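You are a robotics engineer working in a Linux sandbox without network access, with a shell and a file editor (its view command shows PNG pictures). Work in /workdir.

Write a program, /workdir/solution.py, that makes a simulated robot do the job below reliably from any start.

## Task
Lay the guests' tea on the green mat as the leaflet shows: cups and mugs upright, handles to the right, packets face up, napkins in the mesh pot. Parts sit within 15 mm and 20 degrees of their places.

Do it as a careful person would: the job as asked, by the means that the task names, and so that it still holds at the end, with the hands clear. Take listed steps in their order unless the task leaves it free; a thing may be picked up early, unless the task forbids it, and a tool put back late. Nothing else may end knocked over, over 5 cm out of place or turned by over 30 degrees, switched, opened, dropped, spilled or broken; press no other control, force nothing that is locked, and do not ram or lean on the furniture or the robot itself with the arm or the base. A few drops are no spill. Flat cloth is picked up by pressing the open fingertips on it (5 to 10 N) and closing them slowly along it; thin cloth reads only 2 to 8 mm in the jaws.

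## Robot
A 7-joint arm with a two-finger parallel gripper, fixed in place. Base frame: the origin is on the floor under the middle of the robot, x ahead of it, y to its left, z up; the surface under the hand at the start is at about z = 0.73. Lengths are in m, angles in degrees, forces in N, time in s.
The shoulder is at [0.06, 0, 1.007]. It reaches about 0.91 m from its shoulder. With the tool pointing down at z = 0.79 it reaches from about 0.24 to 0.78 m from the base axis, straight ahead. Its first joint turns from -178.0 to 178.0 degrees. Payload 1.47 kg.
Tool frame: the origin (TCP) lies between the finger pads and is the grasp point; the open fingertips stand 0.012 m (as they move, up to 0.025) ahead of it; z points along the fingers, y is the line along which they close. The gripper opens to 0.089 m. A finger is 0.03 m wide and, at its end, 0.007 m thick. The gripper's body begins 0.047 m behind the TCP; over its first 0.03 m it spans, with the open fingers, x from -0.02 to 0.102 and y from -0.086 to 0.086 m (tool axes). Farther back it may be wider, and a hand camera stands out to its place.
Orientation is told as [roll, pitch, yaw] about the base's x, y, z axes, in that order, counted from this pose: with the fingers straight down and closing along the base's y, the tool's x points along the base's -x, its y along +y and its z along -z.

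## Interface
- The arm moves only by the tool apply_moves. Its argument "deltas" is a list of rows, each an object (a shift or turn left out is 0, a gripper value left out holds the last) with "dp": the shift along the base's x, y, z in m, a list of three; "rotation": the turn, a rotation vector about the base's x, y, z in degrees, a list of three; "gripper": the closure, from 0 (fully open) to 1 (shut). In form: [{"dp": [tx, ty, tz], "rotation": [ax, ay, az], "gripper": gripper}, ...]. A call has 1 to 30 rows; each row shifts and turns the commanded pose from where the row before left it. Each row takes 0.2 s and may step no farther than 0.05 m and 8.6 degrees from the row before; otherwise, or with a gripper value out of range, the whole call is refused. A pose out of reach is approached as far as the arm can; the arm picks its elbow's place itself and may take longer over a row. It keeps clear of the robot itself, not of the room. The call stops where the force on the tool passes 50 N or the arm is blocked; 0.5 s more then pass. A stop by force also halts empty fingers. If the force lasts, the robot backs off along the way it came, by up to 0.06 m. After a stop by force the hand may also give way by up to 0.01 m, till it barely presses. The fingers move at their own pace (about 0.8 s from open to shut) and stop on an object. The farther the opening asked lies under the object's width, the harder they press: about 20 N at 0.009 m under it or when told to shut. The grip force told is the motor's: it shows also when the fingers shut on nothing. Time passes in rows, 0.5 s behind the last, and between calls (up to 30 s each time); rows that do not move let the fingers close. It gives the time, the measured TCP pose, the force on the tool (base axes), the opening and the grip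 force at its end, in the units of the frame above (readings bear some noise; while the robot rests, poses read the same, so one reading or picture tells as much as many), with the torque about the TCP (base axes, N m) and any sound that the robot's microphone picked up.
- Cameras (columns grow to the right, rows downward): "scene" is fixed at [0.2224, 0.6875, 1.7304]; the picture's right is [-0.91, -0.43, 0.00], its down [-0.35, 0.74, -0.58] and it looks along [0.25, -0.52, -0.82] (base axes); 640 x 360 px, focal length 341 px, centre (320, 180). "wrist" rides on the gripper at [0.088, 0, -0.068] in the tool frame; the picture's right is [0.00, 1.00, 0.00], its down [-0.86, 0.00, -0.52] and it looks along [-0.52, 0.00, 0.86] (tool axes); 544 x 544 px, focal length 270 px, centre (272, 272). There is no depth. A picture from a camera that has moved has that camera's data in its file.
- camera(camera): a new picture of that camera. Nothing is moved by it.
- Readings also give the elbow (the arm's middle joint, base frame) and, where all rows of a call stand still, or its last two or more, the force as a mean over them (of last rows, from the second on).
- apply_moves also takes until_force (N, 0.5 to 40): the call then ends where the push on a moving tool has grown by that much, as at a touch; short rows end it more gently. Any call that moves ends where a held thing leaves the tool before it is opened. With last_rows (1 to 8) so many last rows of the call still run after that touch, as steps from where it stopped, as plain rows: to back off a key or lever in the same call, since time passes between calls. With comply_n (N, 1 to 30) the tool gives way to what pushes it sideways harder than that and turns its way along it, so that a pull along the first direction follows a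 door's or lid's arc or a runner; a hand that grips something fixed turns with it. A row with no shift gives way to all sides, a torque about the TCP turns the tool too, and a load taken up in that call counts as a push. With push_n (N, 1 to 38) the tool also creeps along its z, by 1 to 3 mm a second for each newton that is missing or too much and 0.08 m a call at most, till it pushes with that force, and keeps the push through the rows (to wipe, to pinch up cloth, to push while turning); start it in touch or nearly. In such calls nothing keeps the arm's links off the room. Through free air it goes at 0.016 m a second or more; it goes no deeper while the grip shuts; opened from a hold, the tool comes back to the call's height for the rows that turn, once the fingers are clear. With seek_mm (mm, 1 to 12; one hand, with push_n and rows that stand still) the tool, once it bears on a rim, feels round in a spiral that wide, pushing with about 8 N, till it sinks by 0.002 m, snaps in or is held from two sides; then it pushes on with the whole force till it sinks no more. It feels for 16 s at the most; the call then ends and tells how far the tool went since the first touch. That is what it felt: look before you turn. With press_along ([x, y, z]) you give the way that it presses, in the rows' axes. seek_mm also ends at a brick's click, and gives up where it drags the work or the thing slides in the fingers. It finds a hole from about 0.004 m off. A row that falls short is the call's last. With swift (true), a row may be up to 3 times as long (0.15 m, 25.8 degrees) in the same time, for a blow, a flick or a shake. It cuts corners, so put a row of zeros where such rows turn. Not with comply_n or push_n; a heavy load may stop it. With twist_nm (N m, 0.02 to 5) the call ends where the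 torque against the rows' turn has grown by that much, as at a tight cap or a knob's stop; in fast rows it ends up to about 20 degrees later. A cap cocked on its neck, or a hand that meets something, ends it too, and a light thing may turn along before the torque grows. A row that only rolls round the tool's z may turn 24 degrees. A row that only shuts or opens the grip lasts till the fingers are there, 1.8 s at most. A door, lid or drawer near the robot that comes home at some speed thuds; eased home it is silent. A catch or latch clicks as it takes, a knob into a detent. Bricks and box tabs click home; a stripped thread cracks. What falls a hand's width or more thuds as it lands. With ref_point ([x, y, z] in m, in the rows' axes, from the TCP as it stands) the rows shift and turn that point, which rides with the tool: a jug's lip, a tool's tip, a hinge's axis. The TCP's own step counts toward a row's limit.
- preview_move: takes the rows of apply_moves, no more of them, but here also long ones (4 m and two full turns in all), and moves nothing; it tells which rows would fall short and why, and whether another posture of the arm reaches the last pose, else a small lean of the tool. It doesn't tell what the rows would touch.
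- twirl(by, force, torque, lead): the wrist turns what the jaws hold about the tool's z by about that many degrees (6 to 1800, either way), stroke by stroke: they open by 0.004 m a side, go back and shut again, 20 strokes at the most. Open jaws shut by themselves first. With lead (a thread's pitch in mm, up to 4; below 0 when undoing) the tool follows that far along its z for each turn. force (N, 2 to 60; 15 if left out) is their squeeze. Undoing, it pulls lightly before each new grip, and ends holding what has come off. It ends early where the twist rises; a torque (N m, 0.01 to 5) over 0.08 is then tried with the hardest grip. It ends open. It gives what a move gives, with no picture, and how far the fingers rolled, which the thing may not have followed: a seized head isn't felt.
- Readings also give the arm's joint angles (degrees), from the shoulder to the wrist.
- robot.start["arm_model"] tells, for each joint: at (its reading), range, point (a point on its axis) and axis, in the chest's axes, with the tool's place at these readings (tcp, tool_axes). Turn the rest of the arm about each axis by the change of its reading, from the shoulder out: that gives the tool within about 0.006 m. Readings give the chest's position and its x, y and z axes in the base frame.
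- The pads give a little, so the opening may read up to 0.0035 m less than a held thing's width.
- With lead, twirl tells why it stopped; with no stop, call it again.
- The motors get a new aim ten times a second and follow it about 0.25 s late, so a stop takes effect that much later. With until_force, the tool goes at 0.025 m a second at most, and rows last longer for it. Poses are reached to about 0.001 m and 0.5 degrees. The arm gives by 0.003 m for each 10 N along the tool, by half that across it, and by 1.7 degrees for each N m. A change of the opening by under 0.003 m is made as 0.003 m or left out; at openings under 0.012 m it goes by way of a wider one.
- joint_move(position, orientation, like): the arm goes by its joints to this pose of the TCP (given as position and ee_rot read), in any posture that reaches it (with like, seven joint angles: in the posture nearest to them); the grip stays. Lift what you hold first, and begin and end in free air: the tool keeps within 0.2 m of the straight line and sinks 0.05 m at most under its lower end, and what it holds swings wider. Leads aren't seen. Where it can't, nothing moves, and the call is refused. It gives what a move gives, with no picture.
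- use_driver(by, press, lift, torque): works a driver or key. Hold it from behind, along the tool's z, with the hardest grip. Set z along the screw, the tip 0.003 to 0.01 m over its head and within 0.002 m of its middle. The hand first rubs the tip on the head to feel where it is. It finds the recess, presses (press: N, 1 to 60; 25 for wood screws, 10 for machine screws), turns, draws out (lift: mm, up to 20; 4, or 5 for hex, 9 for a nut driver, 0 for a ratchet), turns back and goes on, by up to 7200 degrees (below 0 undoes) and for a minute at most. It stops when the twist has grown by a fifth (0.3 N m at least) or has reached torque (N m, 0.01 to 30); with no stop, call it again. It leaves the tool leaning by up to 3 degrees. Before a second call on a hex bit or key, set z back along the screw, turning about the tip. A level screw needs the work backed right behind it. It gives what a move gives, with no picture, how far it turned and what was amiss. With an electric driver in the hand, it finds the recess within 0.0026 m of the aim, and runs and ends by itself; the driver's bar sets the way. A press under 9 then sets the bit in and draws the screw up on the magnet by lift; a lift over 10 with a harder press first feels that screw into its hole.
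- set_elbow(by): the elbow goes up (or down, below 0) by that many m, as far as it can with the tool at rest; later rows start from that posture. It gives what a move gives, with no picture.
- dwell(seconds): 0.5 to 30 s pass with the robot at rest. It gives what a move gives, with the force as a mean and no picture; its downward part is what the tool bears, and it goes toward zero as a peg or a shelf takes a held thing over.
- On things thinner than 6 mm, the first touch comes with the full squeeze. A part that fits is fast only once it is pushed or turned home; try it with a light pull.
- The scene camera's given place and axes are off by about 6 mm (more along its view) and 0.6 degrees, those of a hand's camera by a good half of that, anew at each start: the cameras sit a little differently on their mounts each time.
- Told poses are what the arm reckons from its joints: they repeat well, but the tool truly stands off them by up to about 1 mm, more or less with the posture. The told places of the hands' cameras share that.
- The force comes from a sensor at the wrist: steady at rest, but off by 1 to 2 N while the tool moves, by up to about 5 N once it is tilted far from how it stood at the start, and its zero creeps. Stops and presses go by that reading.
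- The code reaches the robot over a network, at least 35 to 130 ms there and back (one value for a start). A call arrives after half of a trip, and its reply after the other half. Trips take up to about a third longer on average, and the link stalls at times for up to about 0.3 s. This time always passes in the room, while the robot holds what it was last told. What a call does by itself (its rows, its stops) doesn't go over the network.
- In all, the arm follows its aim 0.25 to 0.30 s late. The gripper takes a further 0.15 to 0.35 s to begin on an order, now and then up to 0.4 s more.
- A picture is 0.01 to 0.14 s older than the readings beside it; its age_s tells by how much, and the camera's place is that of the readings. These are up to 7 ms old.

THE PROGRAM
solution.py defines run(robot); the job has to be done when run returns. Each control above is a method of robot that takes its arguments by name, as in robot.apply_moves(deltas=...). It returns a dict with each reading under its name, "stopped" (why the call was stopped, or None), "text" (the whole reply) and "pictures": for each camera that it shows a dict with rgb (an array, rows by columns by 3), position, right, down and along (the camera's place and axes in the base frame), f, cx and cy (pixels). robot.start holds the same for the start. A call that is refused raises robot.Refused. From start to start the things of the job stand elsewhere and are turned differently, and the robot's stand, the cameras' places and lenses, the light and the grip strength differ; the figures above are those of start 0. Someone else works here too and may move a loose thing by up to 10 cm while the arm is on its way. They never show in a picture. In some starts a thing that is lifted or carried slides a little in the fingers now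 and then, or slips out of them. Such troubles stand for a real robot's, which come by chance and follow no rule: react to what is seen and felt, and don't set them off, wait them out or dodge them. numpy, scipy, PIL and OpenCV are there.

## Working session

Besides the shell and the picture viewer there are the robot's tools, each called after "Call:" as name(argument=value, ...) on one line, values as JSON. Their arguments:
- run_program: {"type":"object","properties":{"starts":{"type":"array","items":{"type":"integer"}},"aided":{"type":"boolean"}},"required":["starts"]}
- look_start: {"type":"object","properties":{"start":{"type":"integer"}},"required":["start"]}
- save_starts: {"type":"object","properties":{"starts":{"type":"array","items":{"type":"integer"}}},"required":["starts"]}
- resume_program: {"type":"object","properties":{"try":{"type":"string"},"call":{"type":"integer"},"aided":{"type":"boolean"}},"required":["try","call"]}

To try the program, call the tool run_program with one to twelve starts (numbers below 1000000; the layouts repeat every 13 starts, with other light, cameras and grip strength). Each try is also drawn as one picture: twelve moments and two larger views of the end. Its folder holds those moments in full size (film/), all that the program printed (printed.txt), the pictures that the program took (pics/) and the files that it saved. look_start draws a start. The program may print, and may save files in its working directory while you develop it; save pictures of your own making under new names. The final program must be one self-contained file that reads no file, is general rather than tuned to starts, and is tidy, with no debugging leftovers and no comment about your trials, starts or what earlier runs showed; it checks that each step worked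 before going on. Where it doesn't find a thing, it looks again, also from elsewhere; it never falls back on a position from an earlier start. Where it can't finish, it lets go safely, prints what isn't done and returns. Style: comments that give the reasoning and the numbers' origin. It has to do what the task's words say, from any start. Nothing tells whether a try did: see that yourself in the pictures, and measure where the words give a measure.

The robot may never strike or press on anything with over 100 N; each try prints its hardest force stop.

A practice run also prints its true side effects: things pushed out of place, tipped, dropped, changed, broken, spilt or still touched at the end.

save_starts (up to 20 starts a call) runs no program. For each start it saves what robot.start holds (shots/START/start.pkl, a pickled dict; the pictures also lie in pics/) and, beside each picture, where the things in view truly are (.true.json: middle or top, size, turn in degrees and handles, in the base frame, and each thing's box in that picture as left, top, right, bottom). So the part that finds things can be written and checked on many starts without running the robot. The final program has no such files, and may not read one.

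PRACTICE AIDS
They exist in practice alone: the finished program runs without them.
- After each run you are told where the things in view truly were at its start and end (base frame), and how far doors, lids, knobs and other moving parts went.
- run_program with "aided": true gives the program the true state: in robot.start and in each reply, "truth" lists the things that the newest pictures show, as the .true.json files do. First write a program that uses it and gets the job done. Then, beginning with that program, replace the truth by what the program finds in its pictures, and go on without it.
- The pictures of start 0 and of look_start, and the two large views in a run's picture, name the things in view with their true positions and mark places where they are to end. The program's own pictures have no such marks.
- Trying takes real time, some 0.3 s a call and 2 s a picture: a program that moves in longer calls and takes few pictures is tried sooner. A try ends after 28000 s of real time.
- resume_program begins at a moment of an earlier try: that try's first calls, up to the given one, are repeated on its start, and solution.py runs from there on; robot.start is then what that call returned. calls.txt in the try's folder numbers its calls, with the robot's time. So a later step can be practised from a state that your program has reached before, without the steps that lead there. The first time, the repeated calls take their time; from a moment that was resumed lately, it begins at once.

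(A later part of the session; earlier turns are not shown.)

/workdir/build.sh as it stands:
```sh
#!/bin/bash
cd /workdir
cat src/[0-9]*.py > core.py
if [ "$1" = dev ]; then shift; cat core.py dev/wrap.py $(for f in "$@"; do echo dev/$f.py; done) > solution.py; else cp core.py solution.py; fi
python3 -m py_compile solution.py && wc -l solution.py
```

```bash
cd /workdir && cat dev/hooks.py dev/wrap.py dev/l.sh dev/mock.py dev/all.sh dev/show.py dev/crop.py dev/t3.py; ls runs | tail
```

```text
_print=print
def print(*a): say('PRINT',*a); _print(*a)
_NAMES={'mug':'banded mug','cup':'banded cup','saucer':'banded saucer','spoon':'brass spoon','pot':'small mesh pot','napkins':'napkin bundle'}
def _true(job,part,near=None):
    n=_NAMES.get(part.name,part.name.replace(' packet',' snack packet')); near=part.pose[:3,3] if near is None else near
    c=[t for t in job.robot.truth or [] if t['name']==n]
    return min(c,key=lambda t:norm(np.array(t['centre'])[:2]-near[:2])) if c else None
def _cmp(job,part):
    t=_true(job,part)
    if t is None: return ''
    y=t['yaw']+(90 if 'packet' in part.name or 'napkin' in part.name else 0); c=np.array(t['centre'],float)
    if part.name in('cup','mug') and t['tilt']%180<20: c[:2]-=np.array([np.cos(np.radians(y)),np.sin(np.radians(y))])*(t['size'][0]-.058)/2
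    k=360/part.shape.period
    return 'ERR %s dyaw %.0f tilt %s foot %.3f'%(np.round(1000*(part.pose[:2,3]-c[:2]),1),wrap(k*(bearing(part.pose[:,0])-y))/k if k<3 else 0,t['tilt'],t['foot_top_z'][0])
def _uv(job,p): q=inverse(job.room.mat)@p; return '(%.3f %.3f %.3f %.0f)'%(*q[:3,3],bearing(q[:,0]))
def _hook(cls,name,before=None,after=None):
    if not hasattr(cls,name): return
    f=getattr(cls,name)
    def g(s,*a,**k):
        if before: before(s,*a,**k)
        t=_time.process_time(); r=f(s,*a,**k); _T[name]=_T.get(name,0)+_time.process_time()-t
        if after: after(s,r,*a,**k)
        return r
    setattr(cls,name,g)
_T={}
def _tag(t): return lambda s,*a,**k:setattr(s.robot,'tag',t+(' '+a[0].name if a and isinstance(a[0],Part) else ''))
_hook(Job,'survey',_tag('survey'),lambda s,r:[say('FOUND',p.name,p.pose is not None and (_uv(s,p.pose),p.shapes.index(p.shape))) for p in s.room.parts]+[say('FIX',[_uv(s,f.pose) for f in s.room.fixtures[2:]])])
_hook(Job,'look',_tag('look'),lambda s,r,p,*a,**k:say('LOOK',p.name,p.shapes.index(p.shape),_uv(s,p.pose),_cmp(s,p)))
_hook(Job,'finds',None,lambda s,r,p,*a,**k:s.robot.tag!='survey' and say('  finds',[(round(float(x[0]),2),p.shapes.index(x[1]),_uv(s,x[2])) for x in r][:4]))
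_hook(Job,'fetch',lambda s,p,g,h:(_tag('fetch')(s,p),say('FETCH',p.name,np.round(h[:3,3],3),'yaw %.0f lean %.0f'%(yaw_of(h),np.degrees(np.arccos(-h[2,2]))))))
_hook(Job,'deliver',lambda s,t,*a,**k:say('DELIVER',_uv(s,t)))
for _n in('strain','route','views','transfer','free_spots'): _hook(Planner,_n)
_hook(Room,'note')
_touch=Job.touch
def _t(s,goal,force):
    if s.held and DEV_PICS: s.robot.tag='held '+s.held[0].name; s.robot.note=dict(hand=s.held[2],shape=s.held[0].shapes.index(s.held[0].shape)); s.picture()
    return _touch(s,goal,force)
Job.touch=_t
def _sz(s,p,g,h):
    if DEV_PICS: s.robot.tag='at '+p.name; s.robot.note=dict(hand=h,shape=p.shapes.index(p.shape)); s.picture()
_hook(Job,'seize',_sz)
_shoot=Job.picture
def _p(s): s.robot.cal=(s.room.mat if s.room else None,s.mounting,s.tint); return _shoot(s)
Job.picture=_p
DEV_PICS=True
_run=run
def run(robot):
    R=Rec(robot)
    try: _run(R)
    except Exception: say(_tb.format_exc()); _print(_tb.format_exc()[-600:])
    say('CPU',{k:round(v,1) for k,v in _T.items()},round(_time.process_time()))


# ======== dev wrapper
import pickle as _pk, time as _time, traceback as _tb
_L=open('log.txt','w')
def say(*a): _L.write(' '.join(map(str,a))+'\n'); _L.flush()
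class Rec:
    def __init__(s,robot): s._r=robot; s.start=robot.start; s.Refused=robot.Refused; s.n=0; s.calls=0; s.last=robot.start; s.truth=robot.start.get('truth'); s.tag=''; s.cal=s.note=None; _pk.dump(robot.start,open('start.pkl','wb'))
    def __getattr__(s,name):
        def f(**kw):
            s.calls+=1
            r=getattr(s._r,name)(**kw)
            if r.get('truth'): s.truth=r['truth']
            if name=='camera':
                P=dict(r['pictures'][kw['camera']]); P['rgb']=cv2.imencode('.png',P['rgb'])[1]
                _pk.dump(dict(P,reading={k:v for k,v in s.last.items() if k not in('pictures','text','truth')},truth=s.truth,call=s.calls,tag=s.tag,cal=s.cal,note=s.note),open('p%03d.pkl'%s.n,'wb')); say('  #%d pic %d %s'%(s.calls,s.n,s.tag)); s.n+=1
            elif 'position' in r:
                s.last=r; d=kw.get('deltas',[])
                say('  #%d %s n%d%s t%.0f p%s F%s w%.4f/%.0f q%s %s'%(s.calls,name[:5],len(d),' g' if d and 'gripper' in d[0] else ' u' if 'until_force' in kw else '',r['t'],r['position'],r['wrist_force'],r['grip_width'],r['grasp_force'],np.round(r['joint angles']).astype(int).tolist(),(r['stopped'] or '')[:110]),{k:v for k,v in r.items() if 'sound' in k or 'hear' in k} or '')
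            return r
        return f
#!/bin/bash
# l.sh [run-prefix] [pattern]: compact log
d=$(ls -d /workdir/runs/$1* | tail -1)
sed -E "s/np.float64//g; s/, /,/g" $d/log.txt | grep -E "${2:-.}" | cut -c1-${3:-190}
# kinematic mock: python3 dev/mock.py [-v] [-j seed] layouts...
import sys,time,warnings,os,copy; sys.path.insert(0,'/workdir/dev'); warnings.simplefilter('ignore')
from data import *
import core
class Fake:
    Refused=RuntimeError
    def __init__(s,st):
        s.start=st; s.K=Kinematics(st); s.q=np.array(st['joint angles'],float); s.aim=pose_of(st); s.w=OPEN; s.obj=0; s.rows=s.calls=0; s.min6=99; s.max3=0
    def rep(s):
        s.calls+=1; p=s.K.forward(s.q[None])[0][0]
        return {'position':p[:3,3].tolist(),'ee_rot':Rotation.from_matrix((p@inverse(TOLD_ZERO))[:3,:3]).as_euler('xyz',degrees=True).tolist(),'joint angles':s.q.tolist(),'grip_width':s.w,'grasp_force':0,'stopped':None}
    def step(s):
        for _ in range(4):
            t,p,a=s.K.forward(s.q[None]); t,p,a=t[0],p[0],a[0]
            e=np.r_[s.aim[:3,3]-t[:3,3],.25*Rotation.from_matrix(s.aim[:3,:3]@t[:3,:3].T).as_rotvec()]
            J=np.hstack([np.cross(a,t[:3,3]-p),.25*a]).T
            s.q=np.clip(s.q+np.clip(np.degrees(J.T@np.linalg.solve(J@J.T+1e-4*np.eye(6),e)),-10,10),s.K.low-6,s.K.high+6)
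        s.min6=min(s.min6,s.q[5]); s.max3=max(s.max3,abs(s.q[2]))
    def apply_moves(s,deltas,until_force=None):
        assert 1<=len(deltas)<=30
        for r in deltas:
            s.rows+=1
            if 'gripper' in r: s.w=max(OPEN*(1-r['gripper']),s.obj); continue
            assert norm(np.array(r['dp']))<.05 and norm(np.array(r['rotation']))<8.6,r
            a=turn(r['rotation'],1.)@s.aim; a[:3,3]=s.aim[:3,3]+r['dp']; s.aim=a; s.step()
        return s.rep()
    def set_elbow(s,by): s.q=s.K.refine(s.aim[None],s.q[None],12)[0][0]; return s.rep()
    def joint_move(s,position,orientation,like):
        s.aim=pose_of({'position':position,'ee_rot':orientation}); s.q=s.K.refine(s.aim[None],np.array([like]),12)[0][0]; return s.rep()
core.print=print
V='-v' in sys.argv
def uv(j,p): q=inverse(j.room.mat)@p; return '(%.2f %.2f %.0f)'%(*q[:2,3],bearing(q[:,0]) if abs(q[2,0])<.5 else bearing(-q[:,2]))
class Mock(Job):
    def survey(s):
        c='/tmp/room_%s.pkl'%s.d[-2:]
        mat,S=survey(s.d,[0,4,5,6,7,8])
        s.room=Room(mat); s.planner=Planner(s.arm,s.room); s.home=viewing(mat[:3,3],bearing(mat[:,0]),0,.4); s.arm.change_posture(s.home)
        r=s.room
        if os.path.exists(c):
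            r.fixtures,r.votes,ps=pickle.load(open(c,'rb')); r._measure()
            for p,(i,q) in zip(r.parts,ps): p.shape,p.pose=p.shapes[i],q
        else:
            s.real=True; s.map_room(S); s.real=False
            pickle.dump((r.fixtures,r.votes,[(p.shapes.index(p.shape),p.pose) for p in r.parts]),open(c,'wb'))
        s.log=[]; s.pics=0
        if s.rng is not None:
            for p in r.parts:
                if s.rng.random()<.5: s.jump(p)
    def jump(s,p):
        r=s.room
        for _ in range(50):
            a=s.rng.uniform(0,360); d=s.rng.uniform(.04,.1); q=shift(*(d*turn(Z,a)[:3,0]))@p.pose@turn(Z,s.rng.uniform(-25,25))
            pts=apply(q,p.shape.balls[:,:3])
            if min(x.distance(pts).min() for x in r.solids(p))>.01 and r.lookup(r.top.astype(float),pts).min()>.9 and norm(q[:2,3])<.8 and (p.name in('cup','mug') or r.lookup(r.free,pts).min()>0): s.wipe(p); p.pose=q; return
    def wipe(s,p): pass
    def touch(s,goal,force):
        if not s.held and force<=2.5: goal=shift(z=.005 if force==2 else .008)@goal; Job.touch(s,goal,force); return True
        return Job.touch(s,goal,force)
    def draw_near(s,p):
        a=uv(s,p.pose); r=Job.draw_near(s,p)
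        if r: s.log.append('DRAW %s %s -> %s %s'%(p.name,a,uv(s,p.pose),s.arm.joints.round())); core.print('draw')
        return r
    real=False
    def shoot(s): s.pics+=1
    def finds(s,part,shot,points):
        if s.real: return Job.finds(s,part,shot,points)
        return [(1,part.shape,part.pose)]
    def still_there(s,*a): return True
    def seize(s,part,grips,hand):
        s.robot.obj=grips.width; Job.seize(s,part,grips,hand); s.robot.obj=0; s.wipe(part)
        q=s.arm.joints
        s.log.append('%s%d %s lean%.0f'%(part.name[:6],part.shapes.index(part.shape),uv(s,part.pose),np.degrees(np.arccos(-hand[2,2])))+(' q%s'%q.round().astype(int).tolist() if V else ''))
    def deliver(s,t):
        Job.deliver(s,t); s.log[-1]+=' -> '+uv(s,t)+(' q%s'%s.arm.joints.round().astype(int).tolist() if V else '')
_note=Room.note; Room.note=lambda s,shot: shot is None or _note(s,shot)
def one(d,seed=None):
    msgs=[]; core.print=lambda *a:msgs.append(' '.join(a))
    f=Fake(start(d)); j=Mock(f); j.d=d; j.rng=None if seed is None else np.random.default_rng(seed*100+int(d[-2:])); t=time.time()
    try: j.finish()
    except Mishap as e: msgs.append('FATAL %s'%e)
    from collections import Counter
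    print('L%d seed %s grips %d pics %d rows %d calls %d min6 %.0f max3 %.0f t %.0f'%(int(d[-2:])%13,seed,len(j.log),j.pics,f.rows,f.calls,f.min6,f.max3,time.time()-t),dict(Counter(msgs)),[p.name+uv(j,p.pose) for p in j.room.parts if not p.within(*PASSABLE)],flush=True)
    if V: print('\n'.join('   '+l for l in j.log))
    return j
if __name__=='__main__':
    a=[x for x in sys.argv[1:] if x!='-v']; seed=None
    if a and a[0]=='-j': seed=int(a[1]); a=a[2:]
    for d in SURVEYS:
        if not a or str(int(d[-2:])%13) in a: one(d,seed)
#!/bin/bash
cd /workdir; export OMP_NUM_THREADS=1 OPENBLAS_NUM_THREADS=1
J=""; if [ "$1" = -j ]; then J="-j $2"; shift 2; fi
echo ${@:-0 1 2 3 4 5 6 7 8 9 10 11 12} | tr ' ' '\n' | xargs -P2 -I{} timeout 400 python3 dev/mock.py $J {} 2>&1 | sed 's/; looking again//g' | cut -c1-330
import sys,pickle,glob,numpy as np,cv2
# show.py rundir cols scale idx...   (idx may be run:idx)
d=sys.argv[1]; cols=int(sys.argv[2]); sc=float(sys.argv[3])
ims=[]
for i in sys.argv[4:] or range(len(glob.glob(d+'/p[0-9]*.pkl'))):
    dd=d
    if ':' in str(i): dd,i=i.split(':'); dd=glob.glob('/workdir/runs/%s*'%dd)[0]
    P=pickle.load(open(dd+'/p%03d.pkl'%int(i),'rb')); im=cv2.imdecode(P['rgb'],1)
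    if im.shape[0]==544: im=im[:460][::-1,::-1]
    else: im=cv2.resize(im,(544,306)); im=np.vstack([im,np.zeros((154,544,3),np.uint8)])
    im=cv2.resize(np.ascontiguousarray(im),None,fx=sc,fy=sc,interpolation=cv2.INTER_AREA if sc<1 else cv2.INTER_CUBIC)
    im=np.clip(255*(im/255.)**0.8,0,255).astype(np.uint8)
    cv2.putText(im,'%s %s %s'%(dd.split('/')[-1][:3],i,P.get('tag','')),(4,14),0,0.45,(255,255,0),1); ims.append(im)
while len(ims)%cols: ims.append(np.zeros_like(ims[0]))
cv2.imwrite('/workdir/view/s.png',np.vstack([np.hstack(ims[i:i+cols]) for i in range(0,len(ims),cols)])[:,:,::-1])
# crop.py name size id... : crops round the nearest thing of that name, with the model's marks
import sys; sys.path.insert(0,'/workdir/dev')
from t3 import *
def get(i):
    r,n=i.split(':'); r=r.replace('_','_start'); return load(r,int(n))
if __name__=='__main__':
    name=[k for k in SH if sys.argv[1] in k][0]; size=float(sys.argv[2]); ims=[]; marks=os.environ.get('M') if (os:=__import__('os')) else 0
    for i in sys.argv[3:]:
        P=get(i)
        if P.get('cal') and P['cal'][0] is not None: mat,mo,ti=P['cal']
        else:
            d=glob.glob('/workdir/runs/%s*'%i.split(':')[0].replace('_','_start'))[0]; mat,mo=pickle.load(open('/tmp/cal.pkl','rb'))[d]; ti=tint_of([shot(load(d,k),mo) for k in range(4)],mat)
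        s=shot(P,mo,ti); t=min([t for t in P['truth'] if t['name']==name],key=lambda t:norm(s.pixels(np.array([t['centre']]))[0]-(272,200)))
        c=s.pixels(np.array([t['centre']]))[0]; h=size*s.focal/norm(s.pose[:3,3]-t['centre']); k=160/h
        A=np.array([[k,0,160-k*c[0]],[0,k,160-k*c[1]]]); im=cv2.warpAffine(P['rgb'],A,(320,320),flags=cv2.INTER_CUBIC)
        im=np.clip(im*(215/np.percentile(im,98)),0,255).astype(np.uint8)
        if marks:
            sh=SH[name][shape_of(t)]
            for m,col in zip(sh.round_marks+sh.marks,itertools.cycle([(255,0,0),(0,255,0),(0,0,255),(255,0,255),(255,255,0),(0,255,255)])):
                for q in s.pixels(apply(truth_pose(t),m.probes[0]))@A[:,:2].T+A[:,2]: cv2.circle(im,tuple(int(x) for x in q.round()),1,col,-1)
        cv2.putText(im,i,(3,12),0,.4,(255,255,0),1); ims.append(im)
    sheet(ims,5)
# scores at the true poses and false finds, in look/fetch pictures of runs: t3.py RUN.. [-k kind]
import sys,time,warnings; sys.path.insert(0,'/workdir/dev'); warnings.simplefilter('ignore')
from data import *
SH={'orange snack packet':PACKETS['orange'],'blue snack packet':PACKETS['blue'],'purple snack packet':PACKETS['purple'],'brass spoon':SPOON,'napkin bundle':NAPKINS,'banded saucer':SAUCER,'small mesh pot':POT,'banded mug':MUG,'banded cup':CUP}
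def shape_of(t):
    sh=SH[t['name']]
    if t['name'] in('banded mug','banded cup'): return 0 if t['tilt']<20 else 1 if t['tilt']>160 else 2
    if t['name']=='napkin bundle': return 1 if 60<t['tilt']<120 else 0
    return 0
def pics(runs,tags=('look','fetch')):
    for r in runs:
        for d in sorted(glob.glob('/workdir/runs/%s*'%r)):
            for f in sorted(glob.glob(d+'/p[0-9]*.pkl')):
                P=pickle.load(open(f,'rb'))
                if P['tag'].split(' ')[0] in tags and P.get('cal') and P['truth']:
                    P['rgb']=cv2.imdecode(P['rgb'],1); P['id']=d.split('/')[-1][:3]+'_'+d.split('start')[-1]+':'+f[-7:-4]; yield P
if __name__=='__main__':
    a=sys.argv[1:]; kind=''
    if '-k' in a: i=a.index('-k'); kind=a[i+1]; del a[i:i+2]
    R={}; F={}
    for P in pics(a):
        tag,name=P['tag'].split(' ',1)
        if kind not in name: continue
        mat,mo,ti=P['cal']; s=shot(P,mo,ti); T=[t for t in P['truth'] if t['name'] in SH and SH[t['name']][0].name==name]
        if not T: continue
        aim=lambda t:norm(s.pixels(np.array([t['centre']]))[0]-(272,200))
        t=min(T,key=aim); i=shape_of(t); sh=SH[t['name']][i]; tp=truth_pose(t)
        if aim(t)>150 or (name in('cup','mug') and i==2): continue
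        if sh is not NAPKINS[0] and name!='cup': tp[2,3]=mat[2,3]-.004*(np.abs((inverse(mat)@tp)[:2,3])>MAT_HALF).any()
        sc,p=polish(sh,[s],tp); e=inverse(tp)@p
        R.setdefault((name,i,tag),[]).append((sc,e[0,3]*1e3,e[1,3]*1e3,bearing(e[:,0]),P['id'],[round(float(m.score([s],p[None])[0]),2) for m in sh.round_marks+sh.marks]))
        if tag=='look':
            pts=grid(shift(*tp[:3,3]),.14,.14,.003).reshape(-1,3); pts[:,2]=mat[2,3]-.002
            for k,h in enumerate(SH[t['name']][:2]):
                if h is NAPKINS[0]: continue
                for c,q in search(h,[s],pts):
                    if c>.6 and all(apart(q,truth_pose(x))>.012 or shape_of(x)!=k for x in T):
                        n=min(P['truth'],key=lambda x:norm(np.array(x['centre'][:2])-q[:2,3]))
                        F.setdefault((name,k),[]).append((round(float(c),2),P['id'],n['name'][-12:],int(n['tilt']),round(norm(np.array(n['centre'][:2])-q[:2,3])*1e3)))
    np.set_printoptions(precision=2,suppress=True,linewidth=200)
    for k,v in sorted(R.items()):
        v.sort(key=lambda x:x[0]); x=np.array([y[:4] for y in v]); print(k,len(v),'score',x[[0,len(v)//4,len(v)//2],0],'mean',x[:,1:].mean(0),'max',abs(x[:,1:]).max(0),'worst',*v[0][4:])
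    for k,v in sorted(F.items()): print('false',k,len(v),sorted(v)[::-1][:4])
011_start18
011_start20
011_start21
011_start22
011_start23
011_start24
011_start25
012_start16
013_start16
014_start16
```

```bash
cd /workdir && ./build.sh dev hooks
```

```text
1668 solution.py
```

Call:
run_program(starts=[16,17], aided=true)

```text
start 16: the program ran to its end; ended at 1463 s after 852 calls; force stops 0; side effects: none; picture: runs/015_start16/film.png
truly, at the start (base frame, m): banded saucer middle [0.345, -0.268, 0.74], turned -121.0 degrees; banded cup middle [0.32, 0.4, 0.762], turned -169.0 degrees; banded mug middle [0.427, 0.408, 0.77], turned -169.0 degrees; brass spoon middle [0.666, 0.346, 0.733], turned -115.0 degrees; banded saucer middle [0.314, -0.433, 0.74], turned 41.0 degrees; banded cup middle [0.327, 0.308, 0.762], turned -178.0 degrees; banded mug middle [0.434, 0.317, 0.77], turned -178.0 degrees; brass spoon middle [0.499, 0.116, 0.737], turned -126.0 degrees; orange snack packet middle [0.506, -0.366, 0.741], turned -88.0 degrees; purple snack packet middle [0.483, -0.451, 0.741], turned -84.0 degrees; blue snack packet middle [0.499, -0.289, 0.741], turned -89.0 degrees; small mesh pot middle [0.573, 0.278, 0.774], turned -176.0 degrees; napkin bundle middle [0.662, -0.337, 0.739], turned -26.0 degrees; green tea mat middle [0.427, -0.015, 0.732], turned -90.0 degrees; cup tray middle [0.381, 0.359, 0.738], turned -85.0 degrees; tea setting leaflet middle [0.702, 0.003, 0.863], turned -90.0 degrees
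truly, at the end (base frame, m): banded saucer middle [0.351, 0.121, 0.744], turned -136.0 degrees; banded cup middle [0.351, 0.108, 0.766], turned -89.0 degrees; banded mug middle [0.511, 0.138, 0.77], turned -86.0 degrees; brass spoon middle [0.351, 0.052, 0.737], turned 0.0 degrees; banded saucer middle [0.35, -0.125, 0.744], turned 41.0 degrees; banded cup middle [0.351, -0.138, 0.766], turned -88.0 degrees; banded mug middle [0.513, -0.18, 0.77], turned -84.0 degrees; brass spoon middle [0.35, -0.195, 0.737], turned 0.0 degrees; orange snack packet middle [0.511, 0.06, 0.745], turned -89.0 degrees; purple snack packet middle [0.511, -0.016, 0.745], turned -90.0 degrees; blue snack packet middle [0.511, -0.09, 0.745], turned -90.0 degrees; small mesh pot middle [0.382, -0.015, 0.778], turned -175.0 degrees; napkin bundle middle [0.383, -0.014, 0.796], turned -90.0 degrees; green tea mat middle [0.427, -0.015, 0.732], turned -90.0 degrees; tea setting leaflet middle [0.702, 0.003, 0.863], turned -90.0 degrees
truly, parts that move: yellow mailer right inner wall turns from 90 (shut) to 0 (open) degrees: 0 at the start, 0 to 0 on the way, 0 at the end; yellow mailer right wall top turns from 90 (shut) to 0 (open) degrees: 0 at the start, 0 to 0 on the way, 0 at the end; yellow mailer right back ear turns from 90 (shut) to 0 (open) degrees: 0 at the start, 0 to 0 on the way, 0 at the end; yellow mailer right front ear turns from 90 (shut) to 0 (open) degrees: -0 at the start, -0 to -0 on the way, -0 at the end
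mug: the jaws did not close on it; looking again

start 17: the program ran to its end; ended at 1516 s after 869 calls; force stops 0; side effects: none; picture: runs/015_start17/film.png
truly, at the start (base frame, m): banded saucer middle [0.34, -0.147, 0.74], turned 180.0 degrees; banded cup middle [0.317, 0.515, 0.762], turned -172.0 degrees; banded mug middle [0.424, 0.518, 0.77], turned -172.0 degrees; brass spoon middle [0.475, 0.236, 0.737], turned -160.0 degrees; banded saucer middle [0.346, -0.291, 0.74], turned -128.0 degrees; banded cup middle [0.32, 0.423, 0.762], turned 179.0 degrees; banded mug middle [0.427, 0.426, 0.77], turned 179.0 degrees; brass spoon middle [0.397, 0.307, 0.737], turned 178.0 degrees; orange snack packet middle [0.507, -0.209, 0.741], turned -92.0 degrees; purple snack packet middle [0.522, -0.315, 0.741], turned -90.0 degrees; blue snack packet middle [0.504, -0.123, 0.741], turned -89.0 degrees; small mesh pot middle [0.766, 0.422, 0.774], turned 92.0 degrees; napkin bundle middle [0.722, -0.177, 0.739], turned 27.0 degrees; green tea mat middle [0.427, 0.135, 0.732], turned -90.0 degrees; tea setting leaflet middle [0.719, 0.125, 0.863], turned -93.0 degrees
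truly, at the end (base frame, m): banded saucer middle [0.352, 0.276, 0.744], turned -121.0 degrees; banded cup middle [0.352, 0.265, 0.766], turned -88.0 degrees; banded mug middle [0.513, 0.287, 0.77], turned -87.0 degrees; brass spoon middle [0.351, -0.043, 0.737], turned -1.0 degrees; banded saucer middle [0.351, 0.025, 0.744], turned -128.0 degrees; banded cup middle [0.35, 0.016, 0.766], turned -92.0 degrees; banded mug middle [0.512, -0.03, 0.77], turned -87.0 degrees; brass spoon middle [0.352, 0.203, 0.737], turned 0.0 degrees; orange snack packet middle [0.51, 0.21, 0.745], turned -90.0 degrees; purple snack packet middle [0.511, 0.135, 0.745], turned -90.0 degrees; blue snack packet middle [0.511, 0.06, 0.745], turned -90.0 degrees; small mesh pot middle [0.382, 0.135, 0.778], turned 31.0 degrees; napkin bundle middle [0.381, 0.135, 0.796], turned -90.0 degrees; green tea mat middle [0.427, 0.135, 0.732], turned -90.0 degrees; tea setting leaflet middle [0.719, 0.125, 0.863], turned -93.0 degrees
truly, parts that move: yellow mailer right inner wall turns from 90 (shut) to 0 (open) degrees: 0 at the start, 0 to 0 on the way, 0 at the end
mug: the fingers met something; looking again
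saucer: the arm stopped: stopped in row 6: the held thing left the tool; the commanded pose is now the measured one; looking again
cup: the jaws did not close on it; looking again
spoon: the arm stopped: stopped in row 8: the held thing left the tool; the commanded pose is now the measured one; looking again
```

View /workdir/runs/015_start17/film.png

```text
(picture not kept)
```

```bash
cd /workdir && dev/l.sh 015_start17 'LOOK|FETCH|DELIVER|PRINT|CPU|left the' 150
```

```text
LOOK spoon 0 (0.047 0.100 0.000 -160) ERR [-1.5 -0.8] dyaw -0 tilt 0 foot 0.734
FETCH spoon [ 0.004 -0.     0.025] yaw 180 lean 0
DELIVER (0.199 -0.341 -0.004 -90)
LOOK spoon 0 (0.199 -0.341 -0.004 -88) ERR [ 0.8 -2.1] dyaw 2 tilt 0 foot 0.730
LOOK orange packet 0 (0.079 -0.345 -0.004 -2) ERR [-1.1 -1.5] dyaw -0 tilt 0 foot 0.730
FETCH orange packet [0.    0.    0.024] yaw 0 lean 0
DELIVER (0.082 0.075 0.000 -0)
LOOK orange packet 0 (0.081 0.073 0.000 2) ERR [-1.9 -2. ] dyaw 2 tilt 0 foot 0.734
LOOK purple packet 0 (0.093 -0.450 -0.004 -1) ERR [-1.9 -0.2] dyaw -1 tilt 0 foot 0.730
FETCH purple packet [0.    0.    0.024] yaw 0 lean 0
DELIVER (0.082 0.000 0.000 -0)
LOOK purple packet 0 (0.082 -0.001 0.000 2) ERR [-1.9 -1.2] dyaw 2 tilt 0 foot 0.734
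LOOK blue packet 0 (0.075 -0.258 -0.004 1) ERR [-1.7 -0.2] dyaw -0 tilt 0 foot 0.730
FETCH blue packet [0.    0.    0.024] yaw 0 lean 0
DELIVER (0.082 -0.075 0.000 -0)
LOOK blue packet 0 (0.083 -0.075 0.000 -0) ERR [-1.5 -0.3] dyaw 0 tilt 0 foot 0.734
LOOK mug 1 (0.014 0.291 -0.004 180) ERR [ 0.5 -0.1] dyaw 1 tilt 180 foot 0.734
FETCH mug [-0.    -0.     0.049] yaw 180 lean 0
DELIVER (-0.089 0.067 0.000 120)
LOOK mug 1 (-0.089 0.066 0.000 120) ERR [-0.2 -1. ] dyaw 1 tilt 180 foot 0.734
FETCH mug [0.006 0.    0.047] yaw -0 lean 30
DELIVER (-0.107 0.098 0.029 120)
DELIVER (-0.104 0.092 0.036 3)
LOOK mug 0 (-0.090 0.068 0.000 -51) ERR [-0.1 -0.1] dyaw -3 tilt 0 foot 0.734
FETCH mug [0.    0.    0.049] yaw 0 lean 0
DELIVER (0.085 -0.152 0.000 -90)
LOOK mug 0 (0.085 -0.152 0.000 -88) ERR [0.3 0.5] dyaw -1 tilt 0 foot 0.734
LOOK mug 1 (0.011 0.385 -0.004 -174) ERR [ 0.3 -0.1] dyaw -2 tilt 180 foot 0.734
FETCH mug [-0.    -0.     0.049] yaw 180 lean 0
DELIVER (-0.089 0.067 0.000 120)
LOOK mug 1 (-0.089 0.064 0.000 33) ERR [-0.2 -0.7] dyaw -88 tilt 180 foot 0.734
FETCH mug [0.006 0.    0.047] yaw -0 lean 30
PRINT mug: the fingers met something; looking again
LOOK mug 1 (-0.088 0.064 0.000 123) ERR [ 0.9 -1. ] dyaw 1 tilt 180 foot 0.734
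FETCH mug [0.006 0.    0.047] yaw -0 lean 30
DELIVER (-0.107 0.098 0.029 120)
DELIVER (-0.104 0.092 0.036 3)
LOOK mug 0 (-0.093 0.069 0.000 -51) ERR [-0.4 -0.2] dyaw -3 tilt 0 foot 0.734
FETCH mug [-0.    -0.     0.049] yaw 180 lean 0
DELIVER (0.085 0.166 0.000 -90)
LOOK mug 0 (0.086 0.164 0.000 -90) ERR [-0.1 -1.2] dyaw -3 tilt 0 foot 0.734
LOOK spoon 0 (-0.031 0.172 0.000 178) ERR [-1.3  0.2] dyaw -0 tilt 0 foot 0.734
FETCH spoon [0.004 0.    0.025] yaw 0 lean 0
DELIVER (0.055 -0.317 -0.004 -90)
LOOK spoon 0 (0.054 -0.313 -0.004 -91) ERR [-1.1 -0.1] dyaw -1 tilt 0 foot 0.730
LOOK saucer 0 (-0.087 -0.281 -0.004 -0) ERR [0.4 0.5] dyaw 0 tilt 0 foot 0.730
FETCH saucer [ 0.044 -0.044  0.03 ] yaw 45 lean 45
DELIVER (-0.075 0.141 0.000 -30)
  #398 apply n12 t695 p[0.386,-0.145,0.8046] F[-2.4,1.1,-1.0] w0.0000/15 q[-34,28,4,111,10,85,-78] stopped in row 6: the held thing left the tool; the
PRINT saucer: the arm stopped: stopped in row 6: the held thing left the tool; the commanded pose is now the measured one; looking again
LOOK saucer 0 (-0.081 -0.290 -0.004 -0) ERR [-0.2 -0.7] dyaw 0 tilt 0 foot 0.730
FETCH saucer [-0.044 -0.044  0.03 ] yaw -45 lean 45
DELIVER (-0.075 0.141 0.000 60)
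LOOK saucer 0 (-0.075 0.142 0.000 -0) ERR [-0.5  0.5] dyaw 0 tilt 0 foot 0.734
LOOK saucer 0 (-0.082 -0.427 -0.004 -0) ERR [-0.4 -0.7] dyaw 0 tilt 0 foot 0.730
FETCH saucer [-0.    -0.063  0.03 ] yaw -0 lean 45
DELIVER (-0.075 -0.105 0.000 -0)
LOOK saucer 0 (-0.076 -0.109 0.000 -0) ERR [-0.4  1. ] dyaw 0 tilt 0 foot 0.734
LOOK cup 1 (-0.095 0.288 -0.004 179) ERR [ 0.2 -0.1] dyaw -0 tilt 180 foot 0.734
FETCH cup [0.006 0.    0.035] yaw -0 lean 30
DELIVER (-0.029 -0.392 0.025 60)
DELIVER (-0.027 -0.388 0.027 -57)
LOOK cup 0 (-0.038 -0.409 -0.004 -104) ERR [-1. -0.] dyaw 2 tilt 0 foot 0.730
FETCH cup [0.    0.    0.044] yaw 0 lean 0
DELIVER (-0.076 -0.109 0.005 -90)
LOOK cup 0 (-0.078 -0.108 0.005 -93) ERR [-1.1 -0.3] dyaw -1 tilt 0 foot 0.738
LOOK cup 1 (-0.097 0.382 -0.004 -172) ERR [1.3 0.5] dyaw 0 tilt 180 foot 0.734
FETCH cup [0.006 0.    0.035] yaw -0 lean 30
DELIVER (-0.110 -0.425 0.025 -150)
DELIVER (-0.114 -0.427 0.027 93)
LOOK cup 0 (-0.094 -0.413 -0.004 45) ERR [-0.6  0.4] dyaw -1 tilt 0 foot 0.730
FETCH cup [-0.    -0.     0.044] yaw 180 lean 0
PRINT cup: the jaws did not close on it; looking again
LOOK cup 0 (-0.030 -0.381 -0.004 43) ERR [-0.8  0.5] dyaw -2 tilt 0 foot 0.730
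FETCH cup [0.    0.    0.044] yaw 0 lean 0
DELIVER (-0.075 0.142 0.005 -90)
LOOK cup 0 (-0.076 0.143 0.005 -87) ERR [-1.2  1.8] dyaw 1 tilt 0 foot 0.738
LOOK spoon 0 (0.197 -0.339 -0.004 -90) ERR [-0.7  0.1] dyaw -0 tilt 0 foot 0.730
FETCH spoon [-0.036  0.     0.028] yaw -0 lean 15
DELIVER (-0.076 -0.178 0.000 -0)
  #669 apply n10 t1172 p[0.6053,-0.1544,0.8597] F[-0.3,0.1,-0.3] w0.0000/16 q[-37,31,20,94,4,63,63] stopped in row 8: the held thing left the tool; th
PRINT spoon: the arm stopped: stopped in row 8: the held thing left the tool; the commanded pose is now the measured one; looking again
LOOK spoon 0 (0.196 -0.335 -0.004 -85) ERR [ 0.  -0.4] dyaw 1 tilt 0 foot 0.730
FETCH spoon [-0.036  0.     0.028] yaw -0 lean 15
DELIVER (-0.076 -0.178 0.000 -0)
LOOK spoon 0 (-0.076 -0.179 0.000 -1) ERR [-0.  -0.8] dyaw 0 tilt 0 foot 0.734
LOOK spoon 0 (0.055 -0.312 -0.004 -89) ERR [0.4 0.7] dyaw 1 tilt 0 foot 0.730
FETCH spoon [-0.042  0.     0.025] yaw 0 lean 0
DELIVER (-0.076 0.068 0.000 -0)
LOOK spoon 0 (-0.074 0.069 0.000 1) ERR [0.8 0.3] dyaw 2 tilt 0 foot 0.734
LOOK pot 0 (0.340 0.286 -0.004 -0) ERR [ 0.2 -0.4] dyaw 0 tilt 0 foot 0.730
FETCH pot [0.    0.    0.073] yaw -15 lean 45
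DELIVER (-0.045 0.000 0.000 -60)
LOOK pot 0 (-0.046 0.000 0.000 -0) ERR [-1.3  0.1] dyaw 0 tilt 0 foot 0.734
LOOK napkins 1 (0.295 -0.313 -0.004 -63) ERR [-0.2 -0.7] dyaw 0 tilt 90 foot 0.730
FETCH napkins [0.    0.    0.024] yaw 0 lean 0
DELIVER (0.175 -0.317 -0.004 -45)
LOOK napkins 1 (0.173 -0.317 -0.004 135) ERR [-0.8  0. ] dyaw -0 tilt 90 foot 0.730
FETCH napkins [-0.    -0.     0.024] yaw 180 lean 0
DELIVER (0.151 -0.389 -0.004 -180)
LOOK napkins 1 (0.150 -0.389 -0.004 180) ERR [-0.2 -0.1] dyaw 0 tilt 90 foot 0.730
FETCH napkins [-0.    -0.     0.024] yaw 180 lean 0
DELIVER (0.079 -0.365 -0.004 -135)
LOOK napkins 1 (0.079 -0.364 -0.004 45) ERR [-0.1 -0.3] dyaw 0 tilt 90 foot 0.730
FETCH napkins [ 0.053 -0.     0.028] yaw 180 lean 35
DELIVER (-0.055 0.000 0.063 180)
LOOK napkins 0 (-0.046 -0.000 0.005 1) ERR [-0.6 -0.2] dyaw 1 tilt 0 foot 0.738
CPU {'strain': 11.7,'route': 19.6,'note': 7.5,'finds': 16.1,'survey': 16.9,'views': 3.7,'look': 19.2,'transfer': 12.7,'seize': 0.0,'fetch': 2.7,'deliv
```

```bash
cd /workdir && dev/l.sh 015_start16 'LOOK|FETCH|DELIVER|PRINT|CPU|left the' 110 | sed 's/ tilt 0 foot 0.73[04]//; s/ERR //; s/0\.000 //' | cut -c1-90; dev/l.sh 015_start17 '#(39[3-9]|40[01]|66[4-9]) ' 230
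```

```text
LOOK spoon 0 (0.073 0.131 -126) [-0.2 -0.6] dyaw 0
FETCH spoon [ 0.004 -0.     0.025] yaw 180 lean 0
DELIVER (-0.137 0.571 -0.004 -90)
LOOK spoon 0 (-0.139 0.571 -0.004 -90) [-0.5 -0.3] dyaw -1
LOOK orange packet 0 (0.076 -0.351 -0.004 1) [-2.  -0.4] dyaw -1
FETCH orange packet [0.    0.    0.024] yaw 0 lean 0
DELIVER (0.082 0.075 -0)
LOOK orange packet 0 (0.083 0.073 1) [-1.6 -2.8] dyaw 0
LOOK purple packet 0 (0.053 -0.436 -0.004 6) [-1.6 -0.9] dyaw 0
FETCH purple packet [0.    0.    0.024] yaw 0 lean 0
DELIVER (0.082 0.000 -0)
LOOK purple packet 0 (0.083 -0.000 -0) [-1.2  0.7] dyaw 0
LOOK blue packet 0 (0.069 -0.275 -0.004 0) [-2. -1.] dyaw -0
FETCH blue packet [0.    0.    0.024] yaw 0 lean 0
DELIVER (0.082 -0.075 -0)
LOOK blue packet 0 (0.081 -0.075 -0) [-2.4 -0.6] dyaw 0
LOOK mug 1 (0.022 0.333 -0.004 -178) [0.3 0.2] dyaw -0 tilt 180 foot 0.734
FETCH mug [0.    0.    0.049] yaw 0 lean 0
DELIVER (0.055 -0.317 -0.004 -120)
LOOK mug 1 (0.056 -0.317 -0.004 -125) [ 1.  -1.1] dyaw 0 tilt 180 foot 0.730
FETCH mug [0.006 0.    0.047] yaw -0 lean 30
DELIVER (0.037 -0.348 0.025 -120)
DELIVER (0.040 -0.342 0.032 123)
LOOK mug 0 (0.055 -0.318 -0.004 47) [-0.4 -0.2] dyaw -2
FETCH mug [0.    0.    0.049] yaw 0 lean 0
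PRINT mug: the jaws did not close on it; looking again
LOOK mug 0 (0.002 -0.394 -0.004 47) [-0.5 -0.3] dyaw -2
FETCH mug [-0.    -0.     0.049] yaw 180 lean 0
DELIVER (0.085 -0.152 -90)
LOOK mug 0 (0.084 -0.153 -84) [-0.1 -0.8] dyaw 0
LOOK mug 1 (0.015 0.427 -0.004 -171) [-0.1  0.4] dyaw -2 tilt 180 foot 0.734
FETCH mug [-0.    -0.     0.049] yaw 180 lean 0
DELIVER (0.031 -0.389 -0.004 -150)
LOOK mug 1 (0.032 -0.390 -0.004 -147) [ 1.3 -0.7] dyaw -0 tilt 180 foot 0.730
FETCH mug [0.006 0.    0.047] yaw -0 lean 30
DELIVER (--0.407 0.025 -150)
DELIVER (0.006 -0.403 0.032 93)
LOOK mug 0 (0.030 -0.389 -0.004 16) [-1.1 -0.9] dyaw -2
FETCH mug [0.    0.    0.049] yaw 0 lean 0
DELIVER (0.085 0.166 -90)
LOOK mug 0 (0.084 0.167 -88) [-0.2  0.9] dyaw -2
LOOK saucer 0 (-0.083 -0.253 -0.004 -0) [-0.3 -0.8] dyaw 0
FETCH saucer [ 0.031 -0.054  0.03 ] yaw 30 lean 45
DELIVER (-0.075 0.141 -15)
LOOK saucer 0 (-0.075 0.137 -0) [ 0.4 -0.5] dyaw 0
LOOK saucer 0 (-0.116 -0.417 -0.004 -0) [-1.1 -0.5] dyaw 0
FETCH saucer [-0.031 -0.054  0.03 ] yaw -30 lean 45
DELIVER (-0.075 -0.105 -0)
LOOK saucer 0 (-0.077 -0.109 -0) [ 0.8 -0.3] dyaw 0
LOOK cup 1 (-0.086 0.324 -0.004 -177) [ 0.9 -0.3] dyaw 1 tilt 180 foot 0.734
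FETCH cup [0.006 0.    0.035] yaw -0 lean 30
DELIVER (0.010 -0.401 0.025 -150)
DELIVER (0.006 -0.403 0.027 93)
LOOK cup 0 (0.026 -0.391 -0.004 43) [-0.6 -1.7] dyaw -2
FETCH cup [0.    0.    0.044] yaw 0 lean 0
DELIVER (-0.077 -0.109 0.005 -90)
LOOK cup 0 (-0.078 -0.112 0.005 -85) [-1.  -0.9] dyaw 3 tilt 0 foot 0.738
LOOK cup 1 (-0.093 0.418 -0.004 -170) [ 1.  -0.6] dyaw -0 tilt 180 foot 0.734
FETCH cup [0.006 0.    0.035] yaw -0 lean 30
DELIVER (0.010 -0.401 0.025 -150)
DELIVER (0.006 -0.403 0.027 93)
LOOK cup 0 (0.027 -0.393 -0.004 15) [-0.6 -2.1] dyaw 0
FETCH cup [0.    0.    0.044] yaw 0 lean 0
DELIVER (-0.075 0.137 0.005 -90)
LOOK cup 0 (-0.076 0.135 0.005 -89) [-1.  -0.4] dyaw 0 tilt 0 foot 0.738
LOOK spoon 0 (-0.139 0.570 -0.004 -90) [-0.5 -1.1] dyaw -1
FETCH spoon [-0.042 -0.     0.025] yaw 180 lean 0
DELIVER (-0.076 -0.178 -0)
LOOK spoon 0 (-0.077 -0.180 1) [ 1.1 -0.8] dyaw 2
LOOK spoon 0 (0.242 0.360 -0.004 -114) [ 1.  -0.3] dyaw 1
FETCH spoon [ 0.004 -0.     0.025] yaw 180 lean 0
DELIVER (0.031 -0.293 -0.004 -90)
LOOK spoon 0 (0.031 -0.295 -0.004 -88) [ 0.6 -1.1] dyaw 3
FETCH spoon [-0.036  0.     0.028] yaw -0 lean 15
DELIVER (-0.076 0.068 -0)
LOOK spoon 0 (-0.076 0.067 0) [-0.  -1.3] dyaw 0
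LOOK pot 0 (0.147 0.293 -0.004 -0) [-0.8 -0.6] dyaw 0
FETCH pot [0.    0.    0.073] yaw 45 lean 0
DELIVER (-0.045 0.000 -0)
LOOK pot 0 (-0.045 0.000 -0) [-0.2 -0.7] dyaw 0
LOOK napkins 1 (0.233 -0.323 -0.004 63) [-0.9 -0.6] dyaw -0 tilt 90 foot 0.730
FETCH napkins [-0.    -0.     0.024] yaw 180 lean 0
DELIVER (0.103 -0.317 -0.004 90)
LOOK napkins 1 (0.102 -0.317 -0.004 -90) [-0.5 -0.7] dyaw 0 tilt 90 foot 0.730
FETCH napkins [ 0.049 -0.     0.028] yaw 180 lean 25
DELIVER (-0.054 0.063 180)
LOOK napkins 0 (-0.044 0.005 -2) [-0.5 -1.4] dyaw -2 tilt 0 foot 0.738
CPU {'strain': 9.3,'route': 20.8,'note': 7.0,'finds': 16.6,'survey': 18.1,'views': 3.1,'lo
  #393 pic 70 fetch saucer
  #394 apply n4 u t690 p[0.3909,-0.1966,0.7677] F[-2.4,0.7,-1.4] w0.0164/0 q[-36,38,2,102,6,85,-83]  
  #395 apply n6 u t692 p[0.3849,-0.1909,0.7595] F[-2.2,1.1,-1.0] w0.0164/0 q[-36,37,2,104,6,83,-83]  
  #396 pic 71 at saucer
  #397 apply n1 g t693 p[0.3846,-0.1904,0.7603] F[-2.9,1.7,1.8] w0.0059/20 q[-36,38,2,104,6,83,-83]  
  #398 apply n12 t695 p[0.386,-0.145,0.8046] F[-2.4,1.1,-1.0] w0.0000/15 q[-34,28,4,111,10,85,-78] stopped in row 6: the held thing left the tool; the commanded pose is now the measured one 
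  #399 apply n1 g t696 p[0.3861,-0.145,0.8046] F[-2.3,1.0,-1.1] w0.0160/0 q[-34,28,4,111,10,85,-78]  
  #400 apply n3 u t699 p[0.415,-0.1755,0.8474] F[-2.3,1.0,-1.2] w0.0160/0 q[-35,31,3,99,9,94,-78]  
  #401 apply n1 g t701 p[0.415,-0.1755,0.8473] F[-2.4,1.1,-1.2] w0.0887/0 q[-35,31,3,99,9,94,-78]  
  #664 apply n12 u t1166 p[0.6244,-0.1689,0.7587] F[-0.2,0.4,0.2] w0.0220/0 q[-36,44,18,92,2,51,67] stopped in row 11: the force on the tool changed by as much as was asked; the commanded pose now lies on the r 
  #665 apply n1 t1167 p[0.6244,-0.1688,0.7587] F[-0.4,0.4,0.1] w0.0220/0 q[-36,44,18,92,2,51,67]  
  #666 set_e n0 t1168 p[0.6244,-0.1688,0.7587] F[-0.4,0.3,0.2] w0.0220/0 q[-36,44,18,92,2,51,67]  
  #667 pic 110 at spoon
  #668 apply n1 g t1170 p[0.6244,-0.1689,0.7587] F[-0.3,0.4,0.0] w0.0079/20 q[-36,44,18,92,2,51,67]  
  #669 apply n10 t1172 p[0.6053,-0.1544,0.8597] F[-0.3,0.1,-0.3] w0.0000/16 q[-37,31,20,94,4,63,63] stopped in row 8: the held thing left the tool; the commanded pose is now the measured one {'heard': 'thud'}
```

```bash
cd /workdir && dev/l.sh 015_start17 'pic .* held' | awk '{printf "%s:%s ",$3,$5}'; echo; python3 dev/show.py runs/015_start17 5 0.6 $(dev/l.sh 015_start17 'pic .* held' | awk '{print $3}' | head -25)
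```

```text
12:spoon 17:orange 22:purple 27:blue 32:mug 36:mug 38:mug 43:mug 48:mug 54:mug 56:mug 61:mug 67:spoon 76:saucer 85:cup 87:cup 91:cup 96:cup 98:cup 106:cup 114:spoon 119:spoon 124:pot 129:napkins 133:napkins 137:napkins 141:napkins 
```

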